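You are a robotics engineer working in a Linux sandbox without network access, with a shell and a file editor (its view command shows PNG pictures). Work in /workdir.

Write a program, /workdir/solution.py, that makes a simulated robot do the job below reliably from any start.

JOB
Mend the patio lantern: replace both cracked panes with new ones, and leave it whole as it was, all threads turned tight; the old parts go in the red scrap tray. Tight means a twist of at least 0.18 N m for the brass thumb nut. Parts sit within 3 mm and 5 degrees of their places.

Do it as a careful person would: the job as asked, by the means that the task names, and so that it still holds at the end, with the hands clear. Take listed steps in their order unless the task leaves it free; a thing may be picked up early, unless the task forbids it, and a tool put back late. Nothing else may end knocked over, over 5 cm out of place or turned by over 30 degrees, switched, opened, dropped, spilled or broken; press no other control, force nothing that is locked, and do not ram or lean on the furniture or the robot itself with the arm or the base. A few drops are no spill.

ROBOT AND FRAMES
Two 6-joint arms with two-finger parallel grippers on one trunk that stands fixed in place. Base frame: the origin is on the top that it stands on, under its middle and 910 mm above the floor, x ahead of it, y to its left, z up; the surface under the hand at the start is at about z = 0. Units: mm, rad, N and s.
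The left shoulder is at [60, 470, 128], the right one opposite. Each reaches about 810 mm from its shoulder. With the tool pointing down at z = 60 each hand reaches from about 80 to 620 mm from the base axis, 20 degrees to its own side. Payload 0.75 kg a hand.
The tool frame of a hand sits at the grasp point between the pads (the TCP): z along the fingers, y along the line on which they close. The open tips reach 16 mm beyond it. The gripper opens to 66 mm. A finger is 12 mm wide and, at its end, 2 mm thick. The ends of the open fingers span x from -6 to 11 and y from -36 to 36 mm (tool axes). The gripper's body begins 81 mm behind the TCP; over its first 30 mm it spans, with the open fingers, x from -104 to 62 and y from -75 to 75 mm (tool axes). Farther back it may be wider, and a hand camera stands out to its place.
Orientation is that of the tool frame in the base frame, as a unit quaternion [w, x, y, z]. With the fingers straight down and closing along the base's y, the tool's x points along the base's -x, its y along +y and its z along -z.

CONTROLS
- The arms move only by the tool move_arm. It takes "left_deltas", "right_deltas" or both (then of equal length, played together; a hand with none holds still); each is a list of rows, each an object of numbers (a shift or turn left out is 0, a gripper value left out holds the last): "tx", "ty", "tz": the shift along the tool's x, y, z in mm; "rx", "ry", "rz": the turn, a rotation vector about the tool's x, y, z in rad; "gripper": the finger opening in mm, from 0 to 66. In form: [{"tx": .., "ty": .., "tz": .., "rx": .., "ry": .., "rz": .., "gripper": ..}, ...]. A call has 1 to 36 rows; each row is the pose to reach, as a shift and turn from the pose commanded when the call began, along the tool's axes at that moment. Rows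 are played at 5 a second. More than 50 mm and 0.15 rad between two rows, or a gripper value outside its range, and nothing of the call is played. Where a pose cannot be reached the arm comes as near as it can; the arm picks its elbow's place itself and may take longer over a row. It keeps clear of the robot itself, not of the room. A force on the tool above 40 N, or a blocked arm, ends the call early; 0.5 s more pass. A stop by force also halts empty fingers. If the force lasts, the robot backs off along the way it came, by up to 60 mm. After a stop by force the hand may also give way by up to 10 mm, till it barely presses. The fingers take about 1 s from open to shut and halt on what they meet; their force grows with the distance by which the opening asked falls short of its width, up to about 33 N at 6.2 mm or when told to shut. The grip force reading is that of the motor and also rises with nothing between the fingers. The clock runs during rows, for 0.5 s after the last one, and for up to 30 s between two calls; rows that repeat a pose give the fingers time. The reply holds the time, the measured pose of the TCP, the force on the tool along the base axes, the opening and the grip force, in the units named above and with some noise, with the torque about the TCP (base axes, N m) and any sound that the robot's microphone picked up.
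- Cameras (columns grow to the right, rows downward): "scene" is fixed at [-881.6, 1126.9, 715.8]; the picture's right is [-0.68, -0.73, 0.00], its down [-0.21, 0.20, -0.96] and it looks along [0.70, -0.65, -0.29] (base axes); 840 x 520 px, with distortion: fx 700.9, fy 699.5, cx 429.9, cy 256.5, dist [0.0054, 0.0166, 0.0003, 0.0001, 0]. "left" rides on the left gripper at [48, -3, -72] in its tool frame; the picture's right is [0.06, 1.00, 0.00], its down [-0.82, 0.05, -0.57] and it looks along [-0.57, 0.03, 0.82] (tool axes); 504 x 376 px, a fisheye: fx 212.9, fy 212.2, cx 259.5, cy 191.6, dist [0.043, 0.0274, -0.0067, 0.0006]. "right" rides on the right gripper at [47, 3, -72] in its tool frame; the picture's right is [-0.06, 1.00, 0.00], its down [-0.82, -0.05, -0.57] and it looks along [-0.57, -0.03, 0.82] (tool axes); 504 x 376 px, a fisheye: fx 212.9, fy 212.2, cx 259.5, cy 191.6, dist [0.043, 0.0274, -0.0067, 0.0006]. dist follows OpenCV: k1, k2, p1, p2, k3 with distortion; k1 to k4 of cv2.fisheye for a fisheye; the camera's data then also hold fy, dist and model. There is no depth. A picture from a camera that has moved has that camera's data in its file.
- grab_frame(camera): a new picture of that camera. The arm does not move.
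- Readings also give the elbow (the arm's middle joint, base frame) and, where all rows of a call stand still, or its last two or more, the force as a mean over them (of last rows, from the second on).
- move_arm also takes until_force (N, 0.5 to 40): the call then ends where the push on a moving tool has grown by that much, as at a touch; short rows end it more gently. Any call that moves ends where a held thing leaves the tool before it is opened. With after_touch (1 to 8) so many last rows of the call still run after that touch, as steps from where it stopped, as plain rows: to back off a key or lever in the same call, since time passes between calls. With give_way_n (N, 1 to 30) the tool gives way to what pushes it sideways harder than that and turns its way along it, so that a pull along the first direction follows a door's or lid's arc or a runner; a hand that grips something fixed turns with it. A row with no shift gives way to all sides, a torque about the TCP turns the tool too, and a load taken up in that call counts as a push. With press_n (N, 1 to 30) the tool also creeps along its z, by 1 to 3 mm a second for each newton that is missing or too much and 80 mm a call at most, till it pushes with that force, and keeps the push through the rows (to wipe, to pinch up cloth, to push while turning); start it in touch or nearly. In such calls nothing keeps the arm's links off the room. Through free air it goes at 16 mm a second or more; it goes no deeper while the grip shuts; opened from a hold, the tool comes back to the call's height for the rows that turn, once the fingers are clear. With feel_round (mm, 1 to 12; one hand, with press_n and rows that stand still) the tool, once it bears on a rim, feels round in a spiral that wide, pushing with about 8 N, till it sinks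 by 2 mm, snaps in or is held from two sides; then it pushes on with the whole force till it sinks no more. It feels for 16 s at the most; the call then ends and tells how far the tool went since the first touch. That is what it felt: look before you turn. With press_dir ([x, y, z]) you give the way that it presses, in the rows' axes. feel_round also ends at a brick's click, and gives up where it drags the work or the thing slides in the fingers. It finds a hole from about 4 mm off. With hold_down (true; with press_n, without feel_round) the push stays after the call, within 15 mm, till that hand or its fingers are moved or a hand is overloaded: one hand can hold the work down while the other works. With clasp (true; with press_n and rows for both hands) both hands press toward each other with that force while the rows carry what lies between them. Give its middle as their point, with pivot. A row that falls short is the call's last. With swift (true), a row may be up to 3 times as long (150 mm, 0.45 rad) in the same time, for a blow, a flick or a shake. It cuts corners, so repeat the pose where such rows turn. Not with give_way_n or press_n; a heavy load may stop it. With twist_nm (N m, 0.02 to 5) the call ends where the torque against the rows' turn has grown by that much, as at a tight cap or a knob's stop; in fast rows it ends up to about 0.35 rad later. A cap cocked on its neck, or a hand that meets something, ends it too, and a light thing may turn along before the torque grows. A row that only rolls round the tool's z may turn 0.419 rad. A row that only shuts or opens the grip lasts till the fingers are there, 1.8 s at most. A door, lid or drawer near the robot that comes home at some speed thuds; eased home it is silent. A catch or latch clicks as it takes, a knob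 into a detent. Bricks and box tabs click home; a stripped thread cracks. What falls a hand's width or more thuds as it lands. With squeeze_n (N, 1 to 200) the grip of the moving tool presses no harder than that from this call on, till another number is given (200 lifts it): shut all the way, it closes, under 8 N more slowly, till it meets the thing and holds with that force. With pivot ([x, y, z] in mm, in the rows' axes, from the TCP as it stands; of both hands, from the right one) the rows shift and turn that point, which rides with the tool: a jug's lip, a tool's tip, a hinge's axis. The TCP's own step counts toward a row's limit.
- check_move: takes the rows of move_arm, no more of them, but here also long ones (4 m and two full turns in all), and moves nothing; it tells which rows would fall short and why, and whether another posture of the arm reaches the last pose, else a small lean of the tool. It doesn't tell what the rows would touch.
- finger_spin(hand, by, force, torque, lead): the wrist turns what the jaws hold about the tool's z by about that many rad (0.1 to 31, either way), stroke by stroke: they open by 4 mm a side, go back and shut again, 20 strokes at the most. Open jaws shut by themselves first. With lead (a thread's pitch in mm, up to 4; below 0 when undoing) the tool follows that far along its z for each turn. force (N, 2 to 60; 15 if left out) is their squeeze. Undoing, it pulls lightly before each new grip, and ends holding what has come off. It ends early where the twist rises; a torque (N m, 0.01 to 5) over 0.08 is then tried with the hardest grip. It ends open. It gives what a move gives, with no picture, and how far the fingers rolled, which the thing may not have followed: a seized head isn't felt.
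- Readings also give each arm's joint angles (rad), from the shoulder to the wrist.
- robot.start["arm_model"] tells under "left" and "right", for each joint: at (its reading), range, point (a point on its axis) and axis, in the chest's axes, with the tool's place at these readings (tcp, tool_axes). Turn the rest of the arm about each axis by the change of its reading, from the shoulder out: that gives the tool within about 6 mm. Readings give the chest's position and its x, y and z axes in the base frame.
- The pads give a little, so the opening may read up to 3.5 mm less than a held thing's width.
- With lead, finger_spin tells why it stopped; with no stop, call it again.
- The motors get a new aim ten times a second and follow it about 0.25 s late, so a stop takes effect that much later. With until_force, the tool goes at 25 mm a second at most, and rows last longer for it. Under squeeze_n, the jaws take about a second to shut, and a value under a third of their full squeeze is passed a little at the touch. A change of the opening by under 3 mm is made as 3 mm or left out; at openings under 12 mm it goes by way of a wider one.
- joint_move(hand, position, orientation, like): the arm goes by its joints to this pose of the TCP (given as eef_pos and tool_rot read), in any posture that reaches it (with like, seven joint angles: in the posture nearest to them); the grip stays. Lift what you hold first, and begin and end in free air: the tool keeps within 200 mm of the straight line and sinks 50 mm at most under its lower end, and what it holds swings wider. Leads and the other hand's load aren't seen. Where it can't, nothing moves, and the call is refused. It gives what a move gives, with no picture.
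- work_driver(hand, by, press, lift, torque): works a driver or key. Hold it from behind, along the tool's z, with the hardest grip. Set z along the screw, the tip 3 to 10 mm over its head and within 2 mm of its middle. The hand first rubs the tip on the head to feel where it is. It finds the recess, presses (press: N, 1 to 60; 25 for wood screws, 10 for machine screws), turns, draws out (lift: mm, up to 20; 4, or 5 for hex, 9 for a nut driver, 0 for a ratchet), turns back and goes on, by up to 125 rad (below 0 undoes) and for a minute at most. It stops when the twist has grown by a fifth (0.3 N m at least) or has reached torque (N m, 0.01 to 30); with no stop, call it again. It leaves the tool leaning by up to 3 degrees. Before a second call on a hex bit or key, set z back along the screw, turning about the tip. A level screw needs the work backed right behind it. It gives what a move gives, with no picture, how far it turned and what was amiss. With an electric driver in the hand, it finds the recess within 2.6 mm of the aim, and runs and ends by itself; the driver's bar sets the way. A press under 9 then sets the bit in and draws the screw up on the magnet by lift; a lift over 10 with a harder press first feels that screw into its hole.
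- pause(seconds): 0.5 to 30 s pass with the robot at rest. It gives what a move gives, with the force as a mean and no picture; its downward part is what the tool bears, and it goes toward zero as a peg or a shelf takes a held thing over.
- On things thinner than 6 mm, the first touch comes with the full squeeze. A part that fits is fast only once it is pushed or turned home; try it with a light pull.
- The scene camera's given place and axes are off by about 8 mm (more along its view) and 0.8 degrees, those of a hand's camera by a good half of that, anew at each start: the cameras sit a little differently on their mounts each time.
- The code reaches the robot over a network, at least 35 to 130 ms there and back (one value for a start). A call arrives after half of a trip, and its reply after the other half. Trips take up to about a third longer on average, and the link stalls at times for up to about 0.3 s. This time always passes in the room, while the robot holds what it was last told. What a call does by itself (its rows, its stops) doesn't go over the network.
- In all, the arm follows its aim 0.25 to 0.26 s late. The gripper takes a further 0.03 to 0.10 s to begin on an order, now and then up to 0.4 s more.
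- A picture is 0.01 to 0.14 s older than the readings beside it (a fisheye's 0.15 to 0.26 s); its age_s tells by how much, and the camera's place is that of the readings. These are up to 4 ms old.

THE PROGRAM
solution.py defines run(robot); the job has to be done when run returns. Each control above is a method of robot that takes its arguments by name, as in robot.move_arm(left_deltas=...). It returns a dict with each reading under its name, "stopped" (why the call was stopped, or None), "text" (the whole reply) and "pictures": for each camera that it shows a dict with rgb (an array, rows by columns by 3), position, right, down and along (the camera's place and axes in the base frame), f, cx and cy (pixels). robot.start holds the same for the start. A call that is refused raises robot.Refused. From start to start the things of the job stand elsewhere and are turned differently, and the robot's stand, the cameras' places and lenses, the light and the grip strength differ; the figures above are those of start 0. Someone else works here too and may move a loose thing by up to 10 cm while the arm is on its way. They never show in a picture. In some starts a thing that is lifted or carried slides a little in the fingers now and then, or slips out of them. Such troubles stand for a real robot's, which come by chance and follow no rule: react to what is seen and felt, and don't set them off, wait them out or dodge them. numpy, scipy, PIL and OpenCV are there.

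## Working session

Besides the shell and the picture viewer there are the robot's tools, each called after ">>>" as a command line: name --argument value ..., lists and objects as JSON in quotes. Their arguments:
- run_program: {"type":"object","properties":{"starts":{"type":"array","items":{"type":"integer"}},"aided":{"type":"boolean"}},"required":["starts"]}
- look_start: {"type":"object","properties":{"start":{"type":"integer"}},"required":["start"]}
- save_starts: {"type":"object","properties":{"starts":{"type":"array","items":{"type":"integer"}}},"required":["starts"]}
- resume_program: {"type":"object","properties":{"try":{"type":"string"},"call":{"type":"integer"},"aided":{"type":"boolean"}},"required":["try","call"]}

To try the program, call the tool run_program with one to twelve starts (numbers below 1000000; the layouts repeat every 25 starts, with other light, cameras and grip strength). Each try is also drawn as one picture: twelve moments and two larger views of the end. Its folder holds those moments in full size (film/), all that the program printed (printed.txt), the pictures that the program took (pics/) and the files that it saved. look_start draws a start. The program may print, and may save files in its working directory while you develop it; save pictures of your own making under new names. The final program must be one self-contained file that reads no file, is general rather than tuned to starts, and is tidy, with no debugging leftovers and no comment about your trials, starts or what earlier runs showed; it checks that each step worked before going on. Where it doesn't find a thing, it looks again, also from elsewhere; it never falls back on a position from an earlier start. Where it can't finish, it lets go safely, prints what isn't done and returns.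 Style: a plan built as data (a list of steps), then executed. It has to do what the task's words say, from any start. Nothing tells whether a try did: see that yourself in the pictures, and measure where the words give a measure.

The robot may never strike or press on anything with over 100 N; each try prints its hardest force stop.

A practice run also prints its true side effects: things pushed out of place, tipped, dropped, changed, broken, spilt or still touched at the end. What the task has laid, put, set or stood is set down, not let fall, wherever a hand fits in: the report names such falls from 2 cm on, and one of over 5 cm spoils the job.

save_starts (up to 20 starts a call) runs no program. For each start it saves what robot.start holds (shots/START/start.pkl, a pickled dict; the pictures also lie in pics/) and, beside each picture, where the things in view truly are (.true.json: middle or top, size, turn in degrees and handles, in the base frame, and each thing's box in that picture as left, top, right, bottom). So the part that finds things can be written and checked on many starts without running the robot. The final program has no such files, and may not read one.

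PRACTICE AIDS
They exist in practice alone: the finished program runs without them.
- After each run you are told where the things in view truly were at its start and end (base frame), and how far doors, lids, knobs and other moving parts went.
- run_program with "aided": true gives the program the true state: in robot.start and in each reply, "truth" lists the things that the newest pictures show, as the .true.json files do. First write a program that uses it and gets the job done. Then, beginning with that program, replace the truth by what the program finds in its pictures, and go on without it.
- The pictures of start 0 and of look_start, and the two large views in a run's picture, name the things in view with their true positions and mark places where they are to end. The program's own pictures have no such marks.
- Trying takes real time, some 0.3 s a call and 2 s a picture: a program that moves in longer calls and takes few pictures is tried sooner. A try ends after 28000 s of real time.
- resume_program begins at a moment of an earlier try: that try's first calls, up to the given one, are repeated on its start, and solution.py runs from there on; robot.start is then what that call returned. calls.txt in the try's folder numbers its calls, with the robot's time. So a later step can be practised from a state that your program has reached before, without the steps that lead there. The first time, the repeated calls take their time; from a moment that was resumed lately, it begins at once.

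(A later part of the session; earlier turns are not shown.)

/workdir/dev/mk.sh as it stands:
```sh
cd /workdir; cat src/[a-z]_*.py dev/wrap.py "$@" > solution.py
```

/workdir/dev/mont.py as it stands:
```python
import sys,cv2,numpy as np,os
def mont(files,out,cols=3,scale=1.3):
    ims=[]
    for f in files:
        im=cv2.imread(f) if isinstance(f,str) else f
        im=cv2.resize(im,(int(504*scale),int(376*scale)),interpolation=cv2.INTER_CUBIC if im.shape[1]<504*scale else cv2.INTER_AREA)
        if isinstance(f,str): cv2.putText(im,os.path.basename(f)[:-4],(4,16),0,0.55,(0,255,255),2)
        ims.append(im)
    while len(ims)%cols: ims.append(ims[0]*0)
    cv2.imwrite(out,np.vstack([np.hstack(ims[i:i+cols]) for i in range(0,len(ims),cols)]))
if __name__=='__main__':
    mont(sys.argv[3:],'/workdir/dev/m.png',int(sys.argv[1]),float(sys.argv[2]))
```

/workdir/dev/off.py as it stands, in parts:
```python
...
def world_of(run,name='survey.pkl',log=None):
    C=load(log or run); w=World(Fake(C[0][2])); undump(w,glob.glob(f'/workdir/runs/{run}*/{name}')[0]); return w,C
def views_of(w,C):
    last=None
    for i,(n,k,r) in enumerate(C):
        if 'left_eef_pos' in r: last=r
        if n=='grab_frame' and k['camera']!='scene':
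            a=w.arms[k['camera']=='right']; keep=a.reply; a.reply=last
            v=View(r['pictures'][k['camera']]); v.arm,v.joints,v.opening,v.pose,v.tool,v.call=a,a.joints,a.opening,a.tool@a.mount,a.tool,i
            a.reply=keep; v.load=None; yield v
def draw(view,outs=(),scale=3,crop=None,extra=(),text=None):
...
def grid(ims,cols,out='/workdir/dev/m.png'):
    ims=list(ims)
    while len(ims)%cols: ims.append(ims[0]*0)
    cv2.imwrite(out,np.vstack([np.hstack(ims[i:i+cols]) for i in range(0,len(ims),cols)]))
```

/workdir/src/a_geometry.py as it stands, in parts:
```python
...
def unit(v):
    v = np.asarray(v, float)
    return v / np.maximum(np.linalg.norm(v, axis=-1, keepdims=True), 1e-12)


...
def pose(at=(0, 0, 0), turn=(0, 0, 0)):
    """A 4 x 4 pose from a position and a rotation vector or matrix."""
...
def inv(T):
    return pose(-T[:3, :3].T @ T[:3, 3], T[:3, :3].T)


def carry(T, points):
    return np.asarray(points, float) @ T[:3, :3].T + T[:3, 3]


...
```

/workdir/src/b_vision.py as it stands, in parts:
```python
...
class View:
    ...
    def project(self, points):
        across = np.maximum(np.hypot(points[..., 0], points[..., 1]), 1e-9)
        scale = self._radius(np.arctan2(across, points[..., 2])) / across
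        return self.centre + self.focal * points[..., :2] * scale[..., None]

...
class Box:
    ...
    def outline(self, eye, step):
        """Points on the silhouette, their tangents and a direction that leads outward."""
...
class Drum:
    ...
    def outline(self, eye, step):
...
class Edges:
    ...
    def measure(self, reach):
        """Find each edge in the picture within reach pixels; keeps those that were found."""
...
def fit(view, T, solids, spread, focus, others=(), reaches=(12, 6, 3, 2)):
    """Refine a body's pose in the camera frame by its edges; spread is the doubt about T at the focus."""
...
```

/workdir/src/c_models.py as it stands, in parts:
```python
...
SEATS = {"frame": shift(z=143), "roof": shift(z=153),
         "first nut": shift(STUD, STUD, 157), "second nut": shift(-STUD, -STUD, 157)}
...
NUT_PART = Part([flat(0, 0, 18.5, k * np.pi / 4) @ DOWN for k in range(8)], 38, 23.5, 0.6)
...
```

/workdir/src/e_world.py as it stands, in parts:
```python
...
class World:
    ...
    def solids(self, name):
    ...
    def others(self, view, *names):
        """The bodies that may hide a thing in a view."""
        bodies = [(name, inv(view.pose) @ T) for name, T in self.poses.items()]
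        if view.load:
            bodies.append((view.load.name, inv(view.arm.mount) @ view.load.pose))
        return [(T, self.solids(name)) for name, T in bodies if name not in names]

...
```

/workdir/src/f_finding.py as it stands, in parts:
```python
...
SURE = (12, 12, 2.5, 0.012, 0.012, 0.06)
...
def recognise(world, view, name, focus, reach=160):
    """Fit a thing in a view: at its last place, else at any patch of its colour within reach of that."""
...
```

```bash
        middle = -(np.array([117, 82]) - 12 - extent) * np.clip(2 * turn[:2, 1], -1, 1)
        foot = tray @ shift(*middle, floor) @ turn @ shift(y=-PANE_HEIGHT / 2)
        if extent[1] < 70:
            poses = laying(foot, way, slope)
            options.append([poses[0], shift(z=45) @ poses[0], shift(z=50) @ poses[-1], *poses[1:]])
    load, arm.load = arm.load, None
    index = world.handiest(arm, options, 66, world.obstacles(("tray",))[1:] + rims, lambda poses: -3 * lean_of(poses))
    arm.load = load
    return None if index is None else options[index]


def lay_in_tray(world, arm):
    """Stand the pane's far edge on the tray's floor and let it down on the lower finger."""
    poses = tray_laying(world, arm)
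    if poses is None:
        raise Trouble("the tray is out of reach")
    gripped, over, away, *lowering = poses
    world.travel(arm, over)
    touch_down(arm, gripped, 8, 8)
    arm.load = None
    arm.follow([arm.joints], lead=0, relax=False)
    arm.grip(66)
    stops = [arm.tool, *lowering, away]
    arm.follow([q for first, last in zip(stops, stops[1:]) for q in arm.straight(first, last, 5)])


def scrap_pane(world):
    """Take a cracked pane out of the lantern and lay it in the tray."""
    if not any(arm.load for arm in world.arms):
        layer = next((arm for arm in (world.worker, world.other(world.worker)) if tray_laying(world, arm)), None)
        if layer is None:
            raise Trouble("the tray is out of reach")
        locate(world, layer, "tray", here=False)
        world.rest(world.other(world.worker))
        pull_pane(world, min(world.cracked))
    if world.worker.load and tray_laying(world, world.worker) is None:
        hand_over(world, world.worker)
    lay_in_tray(world, next(arm for arm in world.arms if arm.load))
    world.rest(world.other(world.worker))


def fetch_pane(world, arm):
    """Take a new pane out of the block."""
    slot = min(world.stocked, key=lambda k: apart(world.poses["block"] @ SLOTS[k], pose(shoulder(arm.side))))

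    def target(block):
        T = block_grasp(world, arm, block, slot)
        if T is None:
            raise Trouble("the new panes are out of reach")
        return T

    T = approach(world, arm, "block", target, 50, 24, carry(SLOTS[slot], Z * 26))
    pane = world.poses["block"] @ SLOTS[slot]
    seize(arm, "pane", pane @ BOTH_WAYS[int(pane[:3, 0] @ T[:3, 0] < 0)])
    world.stocked.remove(slot)
    lift(arm, 60, 34)


def regrip(world, arm):
    """Stand the pane on the table between the loosened fingers and take it anew, square and at the right height."""
    T = upright_at(arm, free_spot(world, arm, 70, 200))
    world.travel(arm, arm.above(T, 40))
    touch_down(arm, T, 14, 10)
    pane, arm.load = levelled(arm.tool @ arm.load.pose, Z * 0), None
    pane[2, 3] = 0
    arm.follow([arm.joints], lead=0, relax=False)
    arm.grip(12)
    arm.line(pane @ PANE_GRASP, 5)
    arm.settle(pane @ PANE_GRASP)
    seize(arm, "pane", pane)
    lift(arm, 50)


def measure_pane(world, arm):
    """Find the near corner of the pane in the hand against the table; returns how far it is from its usual place."""
    spot = free_spot(world, arm, 60, 200)
    world.travel(arm, arm.above(upright_at(arm, spot), 120))
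    arm.look()
    return 0.0


def slide_in(world, arm, seat):
    """Lower the pane into its grooves, one corner after the other; False if it doesn't go in."""
    near, far = carry(arm.load.pose, NEAR_CORNER), carry(arm.load.pose, FAR_CORNER)
    across = [sweep(np.r_[seat[:2, 1], 0], width) for width in (2, 3.5, 5)]
    swings = [sweep((0, 0, 0.5 / PANE_HALF), width) for width in (2, 3.5, 5)]
    last = corner_first(seat, 151, 45.3) @ inv(arm.load.pose)
    arm.line(last, 4)
    arm.settle(last, 0.5, near)
    for height, along, tilt, searches in ((145, 45.3, 3, []), (139.3, 45.3, 3, across), (138.8, 47.3, 3, []),
                                          (134.3, 47.3, 3, swings), (131, 47, 3, swings), (124, 46.5, 0, [])):
        goal = corner_first(seat, height, along, tilt * DEG) @ inv(arm.load.pose)
        slip = sink(arm, last, goal, near, searches)
        if slip is None:
            return False
        seat, last = slip @ seat, slip @ goal
    for height in (110, 75, 40):
        goal = corner_first(seat, height, PANE_HALF, 0) @ inv(arm.load.pose)
        if descend(arm, last, goal, step=6) > 5:
            return False
        last = goal
    return touch_down(arm, seat @ inv(arm.load.pose), 8, 6) < 8


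def fit_pane(world):
    """Put a new pane into an empty window."""
    arm, window = world.worker, min(world.empty)
    if not arm.load:
        fetch_pane(world, arm)
    for attempt in range(4):
        if attempt or np.linalg.norm(rotvec(arm.load.pose @ PANE_GRASP)) > 2 * DEG or measure_pane(world, arm) > 3:
            regrip(world, arm)
            measure_pane(world, arm)
        T = hover(world, arm, "lantern", lambda L: corner_first(window_seat(world, arm, L, window), 151, 45.3)
                  @ inv(arm.load.pose), 6, None, carry(WINDOWS[window], Z * 115))
        seat = min((world.poses["lantern"] @ WINDOWS[window] @ way for way in BOTH_WAYS),
                   key=lambda seat: -seat[:3, 0] @ T[:3, 0])
        if slide_in(world, arm, seat):
            world.empty.remove(window)
            let_go(arm, 55)
            return
        arm.line(corner_first(seat, 153, 45.3, 0) @ inv(arm.load.pose), 6)
    raise Trouble("a new pane doesn't go into its grooves")
E
cat > src/k_plan.py <<'E'

# ---------------------------------------------------------------------- plan

def clear_hands(world):
    for arm in world.arms:
        world.rest(arm)


Step = namedtuple("Step", "words action arguments")
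PLAN = [Step("survey the table", survey, ()),
        Step("find the cracked panes", find_cracks, ()),
        Step("walk the lantern within reach", walk_within_reach, ()),
        Step("take off the first nut", unscrew, ("first nut",)),
        Step("take off the second nut", unscrew, ("second nut",)),
        Step("take off the roof", lift_off, ("roof",)),
        Step("take off the frame", lift_off, ("frame",)),
        Step("scrap the first cracked pane", scrap_pane, ()),
        Step("scrap the second cracked pane", scrap_pane, ()),
        Step("fit the first new pane", fit_pane, ()),
        Step("fit the second new pane", fit_pane, ()),
        Step("put back the frame", put_back, ("frame",)),
        Step("put back the roof", put_back, ("roof",)),
        Step("put back the first nut", put_back, ("first nut",)),
        Step("tighten the first nut", tighten, ("first nut",)),
        Step("put back the second nut", put_back, ("second nut",)),
        Step("tighten the second nut", tighten, ("second nut",)),
        Step("walk the lantern home", walk_home, ()),
        Step("clear the hands", clear_hands, ())]
E
cat > dev/wrap.py <<'E'

# ======================================================================= development wrapper
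import pickle, time, traceback
np.set_printoptions(precision=2,suppress=True,linewidth=200)
OUT=open('out.txt','w',buffering=1)
def say(*a): print(*a,file=OUT)
class Log:
    def __init__(s,robot): s.r=robot; s.calls=[]; s.start=robot.start; s.Refused=robot.Refused; s.calls.append(('start',{},robot.start)); s.t=robot.start.get('t',0); s.base=0
    def __getattr__(s,n):
        def f(**k):
            r=getattr(s.r,n)(**k); s.calls.append((n,k,r)); s.t=r.get('t',s.t)
            extra=[l for l in r['text'].split('\n') if not l.startswith(('t:','left_','right_','chest','left joints','right joints','taken'))]
            if extra: say('   #',s.n(),n,extra)
            return r
        return f
    def n(s): return len(s.calls)-1+s.base
    def save(s): pickle.dump(s.calls,open('log.pkl','wb'))
LOG=None
def trace(name,show,owner=None):
    g=globals(); f=getattr(owner,name) if owner else g[name]
    def w(*a,**k):
        t=time.process_time(); r=f(*a,**k)
        m=show(r,*a,**k)
        if m is not None: say(f'[{LOG.n()} t{LOG.t:.0f}] {name}',m,f'({time.process_time()-t:.1f}s)' if time.process_time()-t>1 else '')
        return r
    if owner: setattr(owner,name,w)
    else: g[name]=w
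def P(T): return f'({T[0,3]:.1f},{T[1,3]:.1f},{T[2,3]:.1f} yaw {yaw_of(T)/DEG:.1f} tilt {tilt_of(T)/DEG:.1f})'
def TW(T): return twist(T)*[1,1,1,57.3,57.3,57.3]
def FT(a): return f"F {a.reading('contact_force')} o {a.opening}"
def TRUTH(names):
    r=LOG.calls[-1][2]
    return ' '.join(f"<{t['name']} {t['centre']} {t['yaw']} {t['tilt']}>" for t in r.get('truth',[]) if 'centre' in t and any(t['name'].endswith(n) for n in names))
TN={'lantern':['patio lantern'],'block':['block'],'tray':['tray'],'roof':['roof'],'frame':['frame'],'first nut':['nut'],'second nut':['nut']}
trace('recognise',lambda r,w,v,n,*a,**k:f'{v.arm.side} {n} '+('NONE' if r is None else f'{P(v.pose@r.pose)} q {r.quality:.2f} n {r.count} ')+TRUTH(TN[n]))
trace('fit_mount',lambda r,s,v:f'{s} {TW(inv(MOUNT[s])@r)}')
trace('crack_marks',lambda r,*a:' '.join(f'{k}:{n}/{s:.2f}' for k,(n,s) in enumerate(r) if n>100) or None)
trace('plan_walk',lambda r,*a:str(None if r is None else [int(i) for i in r]))
trace('pivot',lambda r,w,c,an:f'{c} {an/DEG:.0f} -> {P(w.poses["lantern"])}')
trace('approach',lambda r,w,a,n,*x,**k:f'{a.side} {n} at {P(r@DOWN)} err {TW(inv(r)@a.tool)} q {a.joints}')
trace('seize',lambda r,a,n,T:f'{a.side} {n} {FT(a)}')
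trace('measure_load',lambda r,w,a,*x:f'{a.load.name} in hand {TW(a.load.pose@DOWN)}')
trace('descend',lambda r,a,f,l,*x,**k:f'z {l[2,3]:.1f} lag {r:.1f} xy {(a.tool-l)[:2,3]} {FT(a)}')
trace('touch_down',lambda r,a,T,*x:f'{r:.1f} at {P(a.tool@a.load.pose)}')
trace('jiggle',lambda r,a,p,m:f'{len(m)} -> {carry(a.tool,p)} {FT(a)}',Arm)
trace('comes_free',lambda r,a:f'{r}')
trace('resisting_twist',lambda r,a:f'{r:.2f} q5 {a.joints[5]:.2f}')
trace('measure_pane',lambda r,w,a:f'{r:.1f} {TW(a.load.pose@PANE_GRASP)}')
def dump(world,path):
    d={k:v for k,v in world.__dict__.items() if k not in('robot','arms','sightings')}
    d={k:(('arm',v.side) if isinstance(v,Arm) else v) for k,v in d.items()}
    arms=[{k:(tuple(v) if isinstance(v,Load) else v) for k,v in a.__dict__.items() if k not in('robot',)} for a in world.arms]
    for a in arms: a['reply']={k:v for k,v in a['reply'].items() if k!='pictures'}
    pickle.dump((d,arms,LOG.n()),open(path,'wb'))
def undump(world,path):
    d,arms,n=pickle.load(open(path,'rb'))
    for a,s in zip(world.arms,arms):
        a.__dict__.update(s); a.load=Load(*a.load) if a.load else None
    for k,v in d.items(): setattr(world,k,[a for a in world.arms if a.side==v[1]][0] if isinstance(v,tuple) and v[:1]==('arm',) else v)
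    LOG.base=n
def steps(robot,first=0,last=99,source=None):
    w=World(robot)
    if source: undump(w,f'/workdir/runs/{source}/step{first}.pkl')
    for i,step in list(enumerate(PLAN))[first:last+1]:
        dump(w,f'step{i}.pkl'); say(f'=== STEP {i} call {LOG.n()} t {LOG.t:.0f}: {step.words}')
        step.action(w,*step.arguments)
        if i==0: say('misfit',calibrate(w),[a.offsets/DEG for a in w.arms],{n:P(T) for n,T in w.poses.items()})
        if i==1: say('cracked',w.cracked)
    dump(w,f'step{i+1}.pkl'); say(f'=== END call {LOG.n()} t {LOG.t:.0f}')
    return w
def run(robot):
    global LOG
    LOG=Log(robot)
    try: main(LOG)
    except Exception: say(traceback.format_exc()); print('FAILED',traceback.format_exc()[-300:])
    finally: LOG.save()
E
sed -i 's/d,arms=pickle.load/d,arms,*_=pickle.load/' dev/off.py
cat > dev/t21.py <<'E'
exec(open('/workdir/dev/off.py').read())
Ls=pickle.load(open('/workdir/dev/L.pkl','rb'))
Ls[3]['block']=[181,-114,63]; Ls[8]['block']=[247,59,-96]
st=pickle.load(open('/workdir/shots/0/start.pkl','rb'))
def layout(s):
    l=Ls[s]; w=World(Fake(st))
    for n,d in (('block',[230,-130,90]),('tray',[200,-90,-80] if s!=18 else [200,-20,-80]),('lantern',0)): v=l[n] or d; w.poses[n]=flat(v[0],v[1],0,v[2]*DEG)
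    w.cracked={0,1}
    for a in w.arms:
        q=a.need(pose(shoulder(a.side) + (250, 0, 210)) @ DOWN); T=forward(a.side,q); x,y,z,ww=Rotation.from_matrix(T[:3,:3]).as_quat()
        a.reply={f'{a.side}_joint angles':np.insert(q*[SIDE[a.side],1,1,SIDE[a.side],1,SIDE[a.side]],2,0),f'{a.side}_eef_pos':T[:3,3],f'{a.side}_tool_rot':[ww,x,y,z],f'{a.side}_opening':66}
    return w
def apply(L,i):
    c=PIVOT_CORNERS[i]; return L@around((c.real,c.imag,0),Z,PIVOT_ANGLES[i])
if __name__=='__main__':
  for s in range(25):
    w=layout(s); out=[]; L0=w.poses['lantern']; t=time.time()
    for a in w.arms:
        w.poses['lantern']=L0; w.mounted=set(SEATS)
        picks=[block_grasp(w,a,w.poses['block'],k,('lantern',*SEATS)) for k in (0,1)]
        lean=None if any(T is None for T in picks) else round(max(lean_of([T]) for T in picks)/DEG)
        if lean is None: out.append(f'{a.side[0]}: -'); continue
        r=plan_walk(w,out_of_reach(w,a))
        if r is None: out.append(f'{a.side[0]}: lean {lean} no route'); continue
        L=L0
        for i in r: L=apply(L,i)
        w.poses['lantern']=L; w.mounted=set(); w.cracked={1}
        lay=[tray_laying(w,b) for b in (a,w.other(a))]; w.cracked={0,1}
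        ok=[block_grasp(w,a,w.poses['block'],k) is not None for k in (0,1)]
        try: [window_seat(w,a,L,k) for k in (0,1)]; ws='ok'
        except Trouble: ws='WINDOW'
        out.append(f'{a.side[0]}: lean {lean} steps {len(r)} to {L[:2,3].round()} lay {[None if p is None else round(lean_of(p)/DEG) for p in lay]} pick {all(ok)} {ws}')
    print(s,Ls[s]['lantern'],' | '.join(out),round(time.time()-t,1))
E
python3 dev/t21.py
```

```text
0 [167.0, 38.0, -136.0] l: lean 0 steps 2 to [272.  53.] lay [None, 45] pick True ok | r: - 0.4
1 [159.0, -4.0, 84.0] l: - | r: lean 0 steps 4 to [230. -62.] lay [None, 45] pick True ok 1.2
2 [219.0, -54.0, -19.0] l: - | r: lean 0 steps 1 to [244. -86.] lay [None, 45] pick True ok 0.4
3 [299.0, 124.0, 56.0] l: lean 25 steps 0 to [299. 124.] lay [45, None] pick True ok | r: lean 5 steps 5 to [346. -73.] lay [None, 45] pick True ok 1.3
4 [358.0, -36.0, 115.0] l: - | r: lean 0 steps 2 to [ 354. -155.] lay [None, 45] pick True ok 0.4
5 [286.0, 75.0, 23.0] l: - | r: lean 0 steps 3 to [269. -15.] lay [None, 45] pick True ok 0.9
6 [159.0, -72.0, -4.0] l: - | r: lean 0 steps 1 to [ 210. -103.] lay [None, 45] pick True ok 0.5
7 [76.0, 163.0, -59.0] l: lean 0 steps 3 to [232. 190.] lay [45, 45] pick True ok | r: - 0.6
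8 [202.0, -149.0, -152.0] l: lean 0 no route | r: lean 0 steps 0 to [ 202. -149.] lay [45, None] pick True ok 2.6
9 [259.0, -8.0, 1.0] l: - | r: lean 0 steps 2 to [259. -58.] lay [None, 45] pick True ok 0.4
10 [173.0, 4.0, 102.0] l: - | r: lean 0 steps 3 to [206. -64.] lay [None, 45] pick True ok 0.5
11 [106.0, 166.0, -124.0] l: lean 0 steps 2 to [205. 170.] lay [35, 45] pick True ok | r: - 0.5
12 [233.0, -57.0, 27.0] l: - | r: lean 0 steps 1 to [225. -75.] lay [None, 45] pick True ok 0.4
13 [192.0, -18.0, 59.0] l: - | r: lean 0 steps 1 to [193. -58.] lay [None, 45] pick True ok 0.4
14 [156.0, 52.0, -72.0] l: lean 0 steps 2 to [223.  73.] lay [None, 45] pick True ok | r: - 0.5
15 [287.0, 113.0, 91.0] l: lean 20 steps 0 to [287. 113.] lay [45, None] pick True ok | r: lean 0 steps 7 to [377. -92.] lay [None, 45] pick True ok 2.1
16 [198.0, -3.0, 64.0] l: - | r: lean 0 steps 1 to [199. -62.] lay [None, 45] pick True ok 0.4
17 [191.0, -31.0, 1.0] l: - | r: lean 0 steps 2 to [198. -61.] lay [None, 45] pick True ok 0.4
18 [75.0, 234.0, -138.0] l: lean 0 steps 2 to [190. 265.] lay [45, 45] pick True ok | r: - 0.5
19 [185.0, -18.0, 42.0] l: - | r: lean 0 steps 2 to [193. -64.] lay [None, 45] pick True ok 0.4
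20 [153.0, -75.0, 114.0] l: - | r: lean 0 steps 2 to [237. -98.] lay [None, 45] pick True ok 0.4
21 [226.0, 47.0, -173.0] l: lean 0 steps 1 to [275.  80.] lay [None, 45] pick True ok | r: - 0.4
22 [220.0, -55.0, 92.0] l: - | r: lean 0 steps 1 to [243. -88.] lay [None, 45] pick True ok 0.4
23 [229.0, 9.0, 74.0] l: - | r: lean 0 steps 3 to [216. -63.] lay [None, 45] pick True ok 0.7
24 [219.0, -52.0, 67.0] l: - | r: lean 0 steps 1 to [226. -91.] lay [None, 45] pick True ok 0.4
```

```bash
cd /workdir && echo 'def main(robot): steps(robot)' > dev/full.py && sh dev/mk.sh dev/full.py && python3 -c "import ast;ast.parse(open('solution.py').read())"
```

```text
(no output)
```

>>> run_program --starts '[12]' --aided true

```text
start 12: the program ran to its end; ended at 341 s after 157 calls; force stops 2, the hardest at 52 N; side effects: none; picture: runs/023_start12/film.png
truly, at the start (base frame, mm): patio lantern middle [233.0, -57.0, 85.0], turned 27.0 degrees; lantern pane middle [256.0, -287.0, 65.0], turned 71.0 degrees; lantern pane middle [206.0, -270.0, 65.0], turned 71.0 degrees; lantern pane middle [210.0, -12.0, 85.0], turned 27.0 degrees; lantern pane middle [188.0, -79.0, 85.0], turned 117.0 degrees; lantern frame middle [233.0, -57.0, 148.0], turned 27.0 degrees; lantern roof middle [233.0, -57.0, 189.0], turned 27.0 degrees; brass thumb nut middle [210.0, -127.0, 165.0], turned 27.0 degrees; brass thumb nut middle [256.0, 14.0, 165.0], turned 27.0 degrees; cracked pane middle [256.0, -101.0, 85.0], turned 27.0 degrees; cracked pane middle [277.0, -34.0, 85.0], turned 117.0 degrees; scrap tray top [216.0, 200.0, 4.0], turned 71.0 degrees; pane block middle [231.0, -279.0, 17.0], turned 71.0 degrees; red scrap tray middle [216.0, 200.0,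 15.0], turned 71.0 degrees
truly, at the end (base frame, mm): patio lantern middle [224.0, -72.0, 85.0], turned 15.0 degrees; lantern pane middle [256.0, -287.0, 65.0], turned 71.0 degrees; lantern pane middle [206.0, -270.0, 65.0], turned 71.0 degrees; lantern pane middle [211.0, -24.0, 85.0], turned 15.0 degrees; lantern pane middle [176.0, -85.0, 85.0], turned 105.0 degrees; lantern frame middle [224.0, -72.0, 148.0], turned 15.0 degrees; lantern roof middle [224.0, -72.0, 189.0], turned 15.0 degrees; brass thumb nut middle [187.0, -136.0, 165.0], turned 15.0 degrees; brass thumb nut middle [429.0, -31.0, 12.0], turned -79.0 degrees; cracked pane middle [237.0, -120.0, 85.0], turned 15.0 degrees; cracked pane middle [272.0, -59.0, 85.0], turned 105.0 degrees; scrap tray top [216.0, 200.0, 4.0], turned 71.0 degrees; pane block middle [231.0, -279.0, 17.0], turned 71.0 degrees; red scrap tray middle [216.0, 200.0, 15.0], turned 71.0 degrees
FAILED 3, in unscrew
    park(world, arm)
    ~~~~^^^^^^^^^^^^
  File "solution.py", line 1444, in park
    locate(world, arm, name)
    ~~~~~~^^^^^^^^^^^^^^^^^^
  File "solution.py", line 963, in locate
    raise Trouble(f"the {name} is not to be seen")
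<run_path>.Trouble: the first nut is not to be seen
```

```bash
cd /workdir; cut -c1-220 runs/023_start12/out.txt | sed 's/<patio lantern/</' | head -120; python3 dev/mont.py 4 0.7 $(ls runs/023_start12/pics/*.png | tail -12)
```

```text
=== STEP 0 call 0 t 0: survey the table
[20 t26] fit_mount left [ 0.45  6.36  1.99 -0.12  0.12 -0.17] 
[20 t26] fit_mount right [ 1.25  3.46 -5.32 -0.14 -0.17  0.2 ] 
[20 t26] recognise left lantern (231.1,-70.4,11.3 yaw 28.1 tilt 2.8) q 0.90 n 59 < [233.0, -57.0, 85.0] 27.0 0> 
[20 t26] recognise right lantern (243.3,-46.1,2.8 yaw 26.4 tilt 1.9) q 1.00 n 115 < [233.0, -57.0, 85.0] 27.0 0> 
[20 t26] recognise left block NONE<pane block [231.0, -279.0, 17.0] 71.0 0> 
[20 t26] recognise left block NONE<pane block [231.0, -279.0, 17.0] 71.0 0> 
[20 t26] recognise left block NONE<pane block [231.0, -279.0, 17.0] 71.0 0> 
[20 t26] recognise right block (226.0,-276.6,-0.2 yaw 71.3 tilt 1.0) q 1.00 n 75 <pane block [231.0, -279.0, 17.0] 71.0 0> 
[20 t26] recognise left tray (212.2,205.4,-1.8 yaw 70.9 tilt 0.9) q 0.95 n 134 <red scrap tray [216.0, 200.0, 15.0] 71.0 0> 
[20 t26] recognise right tray NONE<red scrap tray [216.0, 200.0, 15.0] 71.0 0> 
[20 t26] recognise right tray NONE<red scrap tray [216.0, 200.0, 15.0] 71.0 0> 
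[20 t26] recognise right tray (213.6,209.0,-8.4 yaw 71.2 tilt 1.1) q 0.94 n 58 <red scrap tray [216.0, 200.0, 15.0] 71.0 0> 
[24 t38] recognise left lantern (224.0,-52.7,5.1 yaw 25.5 tilt 0.4) q 0.99 n 212 < [233.0, -57.0, 85.0] 27.0 0> 
[28 t47] recognise left lantern (227.0,-61.0,3.8 yaw 25.4 tilt 0.3) q 0.86 n 180 < [233.0, -57.0, 85.0] 27.0 0> 
[33 t58] recognise left lantern (223.3,-56.4,-0.2 yaw 25.3 tilt 0.4) q 0.81 n 161 < [233.0, -57.0, 85.0] 27.0 0> 
[38 t68] recognise left lantern (225.1,-57.1,0.7 yaw 25.7 tilt 0.1) q 0.86 n 190 < [233.0, -57.0, 85.0] 27.0 0> 
[41 t74] recognise left lantern (223.0,-57.4,-1.0 yaw 25.7 tilt 0.5) q 0.90 n 147 < [233.0, -57.0, 85.0] 27.0 0> 
[44 t80] recognise left lantern (226.3,-57.3,0.4 yaw 25.9 tilt 0.4) q 1.00 n 223 < [233.0, -57.0, 85.0] 27.0 0> 
[47 t86] recognise left tray (213.3,199.8,-0.7 yaw 69.5 tilt 0.6) q 0.93 n 157 <red scrap tray [216.0, 200.0, 15.0] 71.0 0> 
[47 t86] fit_mount left [ 0.47  6.36  1.92 -0.15  0.1  -0.17] 
[51 t101] recognise right lantern (214.2,-58.5,9.8 yaw 26.1 tilt 1.3) q 0.78 n 139 < [233.0, -57.0, 85.0] 27.0 0> 
[56 t112] recognise right lantern (231.5,-54.8,0.5 yaw 26.3 tilt 0.5) q 0.87 n 180 < [233.0, -57.0, 85.0] 27.0 0> 
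[61 t125] recognise right lantern (231.0,-56.0,1.1 yaw 26.8 tilt 0.3) q 0.82 n 194 < [233.0, -57.0, 85.0] 27.0 0> 
[66 t137] recognise right lantern (231.0,-55.3,-0.2 yaw 26.3 tilt 0.4) q 0.86 n 178 < [233.0, -57.0, 85.0] 27.0 0> 
[71 t148] recognise right lantern (231.3,-56.5,0.1 yaw 26.6 tilt 0.0) q 0.82 n 179 < [233.0, -57.0, 85.0] 27.0 0> 
[74 t154] recognise right lantern (230.8,-57.4,-0.3 yaw 26.8 tilt 0.3) q 0.91 n 166 < [233.0, -57.0, 85.0] 27.0 0> 
[77 t160] recognise right block (228.5,-278.3,-0.1 yaw 71.0 tilt 1.5) q 1.00 n 78 <pane block [231.0, -279.0, 17.0] 71.0 0> 
[77 t160] fit_mount right [ 1.27  3.45 -5.38 -0.17 -0.19  0.18] 
misfit [2.06 1.63 0.59 4.72 5.25 1.83 1.29 2.75 1.15 2.19 1.6  1.85 1.61 1.84 1.58 1.6  0.87 1.61 0.65] [array([-0.98,  0.61, -0.35,  2.37,  0.02,  1.47]), array([-0.37,  0.11, -0.29,  0.19,  1.64, -0.58])] {'lantern': '
=== STEP 1 call 77 t 160: find the cracked panes
[77 t160] crack_marks 2:1122/0.05 
[77 t160] crack_marks 0:459/0.48 
[77 t160] crack_marks 2:3797/0.05 
[77 t160] crack_marks 1:2950/0.37 
[77 t160] crack_marks 2:3466/0.05 
[77 t160] crack_marks 2:1588/0.06 
[77 t160] crack_marks 0:2305/0.40 
[77 t160] crack_marks 3:1901/0.06 
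[77 t160] crack_marks 0:3166/0.46 
[77 t160] crack_marks 3:2009/0.06 
[77 t160] crack_marks 0:3068/0.41 
cracked {0, 1}
=== STEP 2 call 77 t 160: walk the lantern within reach
[78 t178] plan_walk [8] 
[78 t178] plan_walk [8] 
[81 t183] recognise right lantern (231.6,-56.0,-0.6 yaw 26.5 tilt 0.4) q 0.98 n 226 < [233.0, -57.0, 85.0] 27.0 0> 
[83 t189] approach right lantern at (230.4,-56.1,191.4 yaw 71.5 tilt 0.0) err [-0.12 -0.29 -0.47  0.06 -0.    0.03] q [ 1.19  0.31  1.28 -0.    1.53 -0.06] 
[93 t207] recognise right lantern (222.4,-71.8,-0.3 yaw 14.6 tilt 0.4) q 1.00 n 227 < [224.0, -72.0, 85.0] 15.0 0> 
[93 t207] pivot [-68.  68.   0.] -12 -> (221.1,-71.7,-0.3 yaw 14.6 tilt 0.0) 
[93 t207] plan_walk [] 
=== STEP 3 call 93 t 207: take off the first nut
[98 t219] recognise right lantern (220.2,-74.2,0.1 yaw 15.1 tilt 0.8) q 0.98 n 136 < [224.0, -72.0, 85.0] 15.0 0> 
[99 t222] approach right lantern at (258.2,-7.6,174.6 yaw -89.2 tilt 0.0) err [0.24 0.19 1.35 0.1  0.03 0.21] q [ 1.17  0.53  0.98 -0.    1.6   2.74] 
[126 t284] comes_free False 
[131 t295] comes_free True 
[132 t296] seize right first nut F [ 0.4  1.6 -0.3] o 23.2 
[137 t305] measure_load first nut in hand [ 1.01 -0.06 16.51 -0.12 -1.59 -0.  ] 
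   # 138 move_arm ['stops so far: 1, the hardest at 47 N', 'stopped in row 6 (right hand): the force on the tool passed its limit at 47 N (the readings are from after the stop); the commanded pose is now the measured one
   # 139 move_arm ['stops so far: 2, the hardest at 52 N', 'stopped in row 3 (right hand): the force on the tool passed its limit at 52 N (the readings are from after the stop); the commanded pose is now the measured one
[139 t308] descend z 21.5 lag 43.7 xy [5.32 5.59] F [1.  1.1 1.4] o 23.2 
[139 t308] touch_down 48.7 at (396.5,-83.0,48.8 yaw 166.1 tilt 4.0) 
   # 140 move_arm ['stops so far: 2, the hardest at 52 N']
   # 141 move_arm ['stops so far: 2, the hardest at 52 N']
   # 142 move_arm ['stops so far: 2, the hardest at 52 N']
   # 143 pause ['stops so far: 2, the hardest at 52 N']
[144 t316] recognise right first nut NONE<brass thumb nut [187.0, -136.0, 165.0] 15.0 0> <brass thumb nut [429.0, -31.0, 12.0] -79.0 90> 
   # 145 joint_move ['stops so far: 2, the hardest at 52 N']
   # 146 move_arm ['stops so far: 2, the hardest at 52 N']
   # 147 pause ['stops so far: 2, the hardest at 52 N']
[148 t320] recognise right first nut NONE<brass thumb nut [187.0, -136.0, 165.0] 15.0 0> <brass thumb nut [429.0, -31.0, 12.0] -79.0 90> 
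   # 149 move_arm ['stops so far: 2, the hardest at 52 N']
   # 150 pause ['stops so far: 2, the hardest at 52 N']
[151 t327] recognise right first nut NONE<brass thumb nut [187.0, -136.0, 165.0] 15.0 0> <brass thumb nut [429.0, -31.0, 12.0] -79.0 90> 
   # 152 move_arm ['stops so far: 2, the hardest at 52 N']
   # 153 pause ['stops so far: 2, the hardest at 52 N']
[154 t335] recognise right first nut NONE<brass thumb nut [187.0, -136.0, 165.0] 15.0 0> <brass thumb nut [429.0, -31.0, 12.0] -79.0 90> 
   # 155 move_arm ['stops so far: 2, the hardest at 52 N']
   # 156 pause ['stops so far: 2, the hardest at 52 N']
[157 t341] recognise right first nut NONE<brass thumb nut [187.0, -136.0, 165.0] 15.0 0> <brass thumb nut [429.0, -31.0, 12.0] -79.0 90> 
Traceback (most recent call last):
  File "solution.py", line 1909, in run
    try: main(LOG)
         ~~~~^^^^^
  File "solution.py", line 1912, in main
    def main(robot): steps(robot)
                     ~~~~~^^^^^^^
  File "solution.py", line 1901, in steps
    step.action(w,*step.arguments)
    ~~~~~~~~~~~^^^^^^^^^^^^^^^^^^^
  File "solution.py", line 1553, in unscrew
    park(world, arm)
    ~~~~^^^^^^^^^^^^
  File "solution.py", line 1444, in park
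    locate(world, arm, name)
    ~~~~~~^^^^^^^^^^^^^^^^^^
  File "solution.py", line 963, in locate
    raise Trouble(f"the {name} is not to be seen")
<run_path>.Trouble: the first nut is not to be seen
```

View /workdir/dev/m.png

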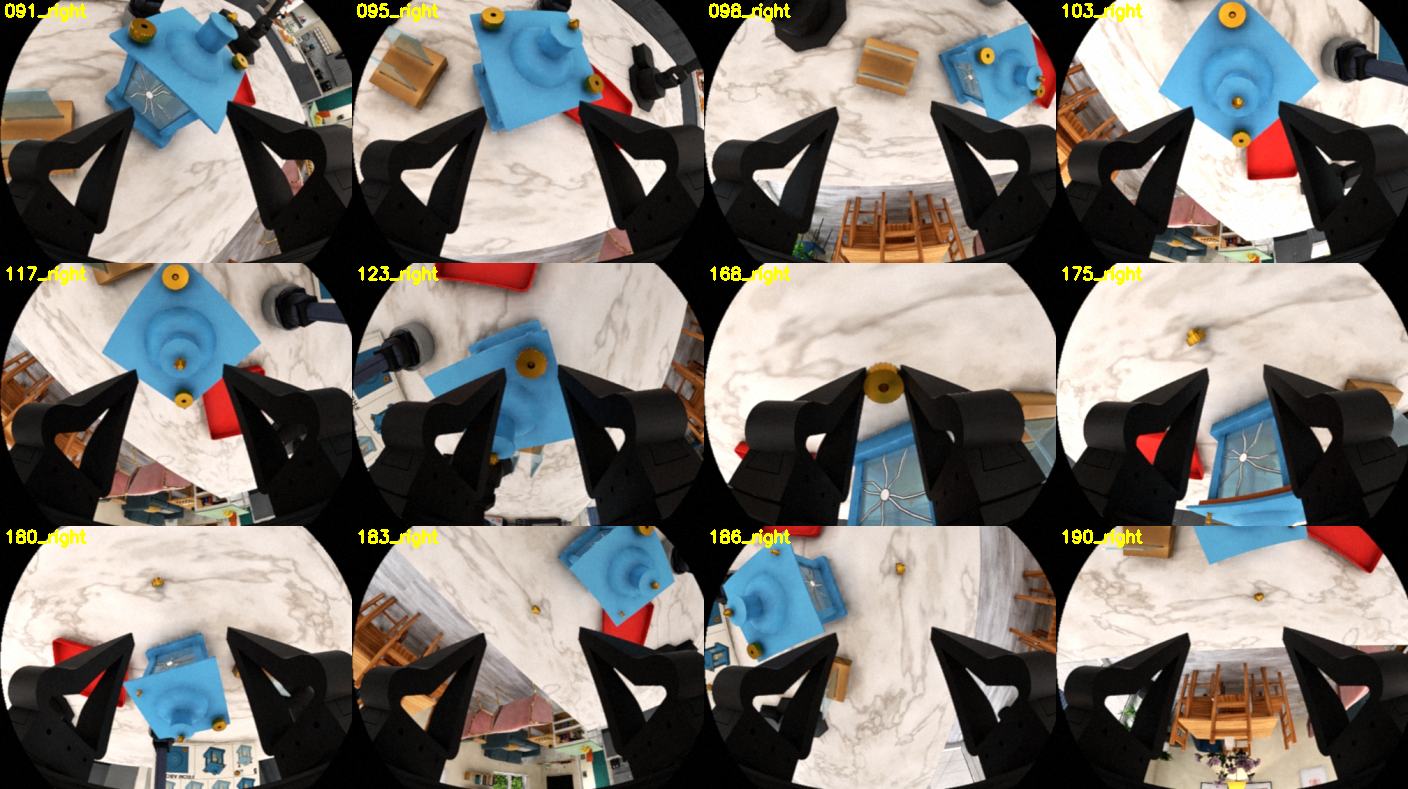

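```bash
cd /workdir && cat > dev/t22.py <<'E'
exec(open('/workdir/dev/off.py').read())
w,C=world_of('023','step3.pkl'); V=list(views_of(w,C)); a=w.arms[1]
v=[v for v in V if v.call==137][0]
T=inv(a.mount)@inv(NUT_PART.grasps[0])
f=fit(v,T,w.solids('first nut'),(3,3,2,.03,.03,.03),Z*9,reaches=(16,10,6,3,2))
o=outline(v,f.pose,w.solids('first nut')).measure(2)
o0=outline(v,T,w.solids('first nut'),spacing=2)
ims=[draw(v,[(o,f.pose)],6,(205,120,315,220),extra=o0.pixels)]
v=[v for v in V if v.call==98][0]
f=recognise(w,v,'lantern',SEATS['first nut'][:3,3]); o=outline(v,f.pose,w.solids('lantern')).measure(2)
ims.append(draw(v,[(o,f.pose)],6,(200,95,310,195)))
grid(ims,2)
E
python3 dev/t22.py
```

```text
(no output)
```

View /workdir/dev/m.png

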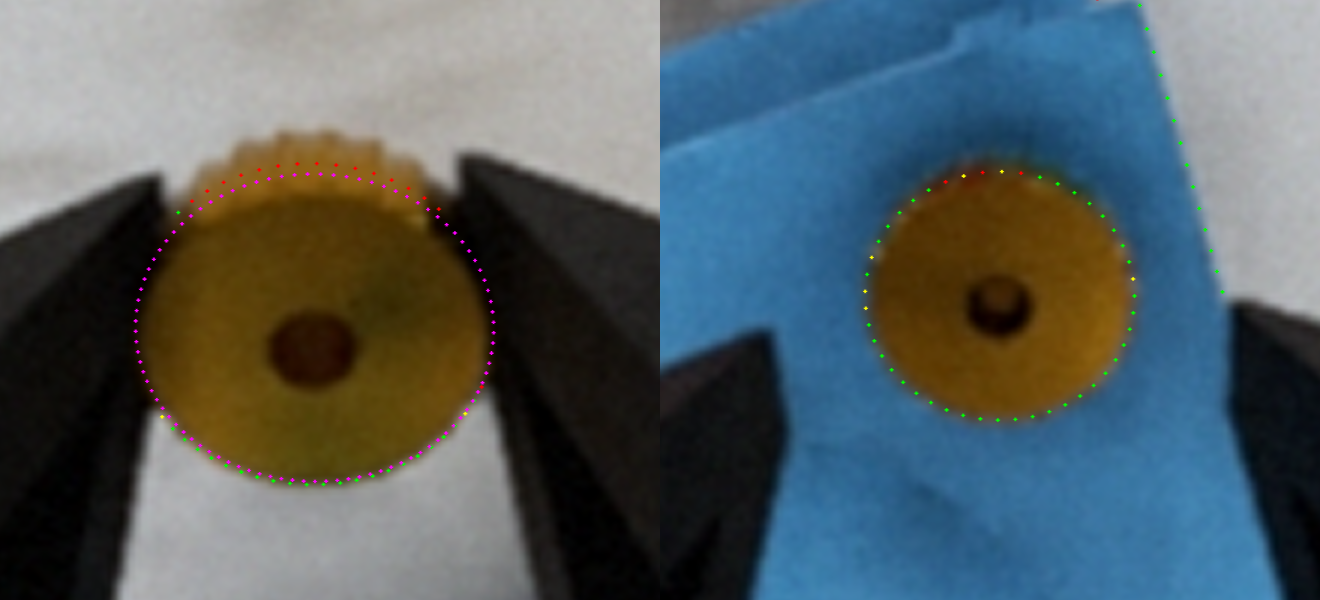

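```bash
cd /workdir && cat > dev/t23.py <<'E'
exec(open('/workdir/dev/off.py').read())
rows=[];ims=[]
for run,name in (('023','step2.pkl'),('022','survey.pkl')):
    w,C=world_of(run,name); w.doubt=SURE
    for v in views_of(w,C):
        if v.call>100: continue
        f=recognise(w,v,'lantern',Z*150)
        if not f: continue
        base=[s for s in w.solids('lantern') if s.material not in('brass','knurl')]
        f=fit(v,f.pose,base,(3,3,3,.02,.02,.02),Z*150,w.others(v,'lantern'),(3,2))
        for n in ('first nut','second nut'):
            T=f.pose@SEATS[n]; d=np.linalg.norm(T[:3,3])
            if d>230: continue
            o=outline(v,T,[Drum('brass',np.zeros(3),12.8,6,16.5)],[(f.pose,base)],spacing=1.5).measure(4)
            if len(o.points)<20: continue
            eye=inv(T)[:3,3]
            for p,px,nm in zip(o.points,o.pixels,o.normals):
                kind=0 if p[2]>16.4 else 1 if p[2]<6.1 else 2
                g=lambda q:v.project(carry(T,q))@nm
                r=unit(p*[1,1,0]); rows.append([(g(p+r*.1)-g(p))/.1,(kind==0)*(g(p+Z*.1)-g(p))/.1,(kind==1)*(g(p+Z*.1)-g(p))/.1,px@nm-g(p),kind])
            c=v.project(carry(T,Z*10)).round()
            if d<190 and 35<c[0]<460 and 35<c[1]<340: ims.append(draw(v,[(o,T)],4,(c[0]-35,c[1]-35,c[0]+35,c[1]+35)))
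A=np.array(rows); wgt=np.ones(len(A))
for _ in range(8):
    x=np.linalg.lstsq(A[:,:3]*wgt[:,None],A[:,3]*wgt,rcond=None)[0]; e=A[:,:3]@x-A[:,3]; wgt=1/np.sqrt(1+(e/.5)**2)
print(x+[12.8,16.5,6],len(A),[np.median(np.abs(e[A[:,4]==k])).round(2) for k in range(3)]); grid(ims[:10],5)
E
python3 dev/t23.py
```

```text
[12.56 16.8   6.87] 2506 [np.float64(0.26), np.float64(0.75), np.float64(0.48)]
```

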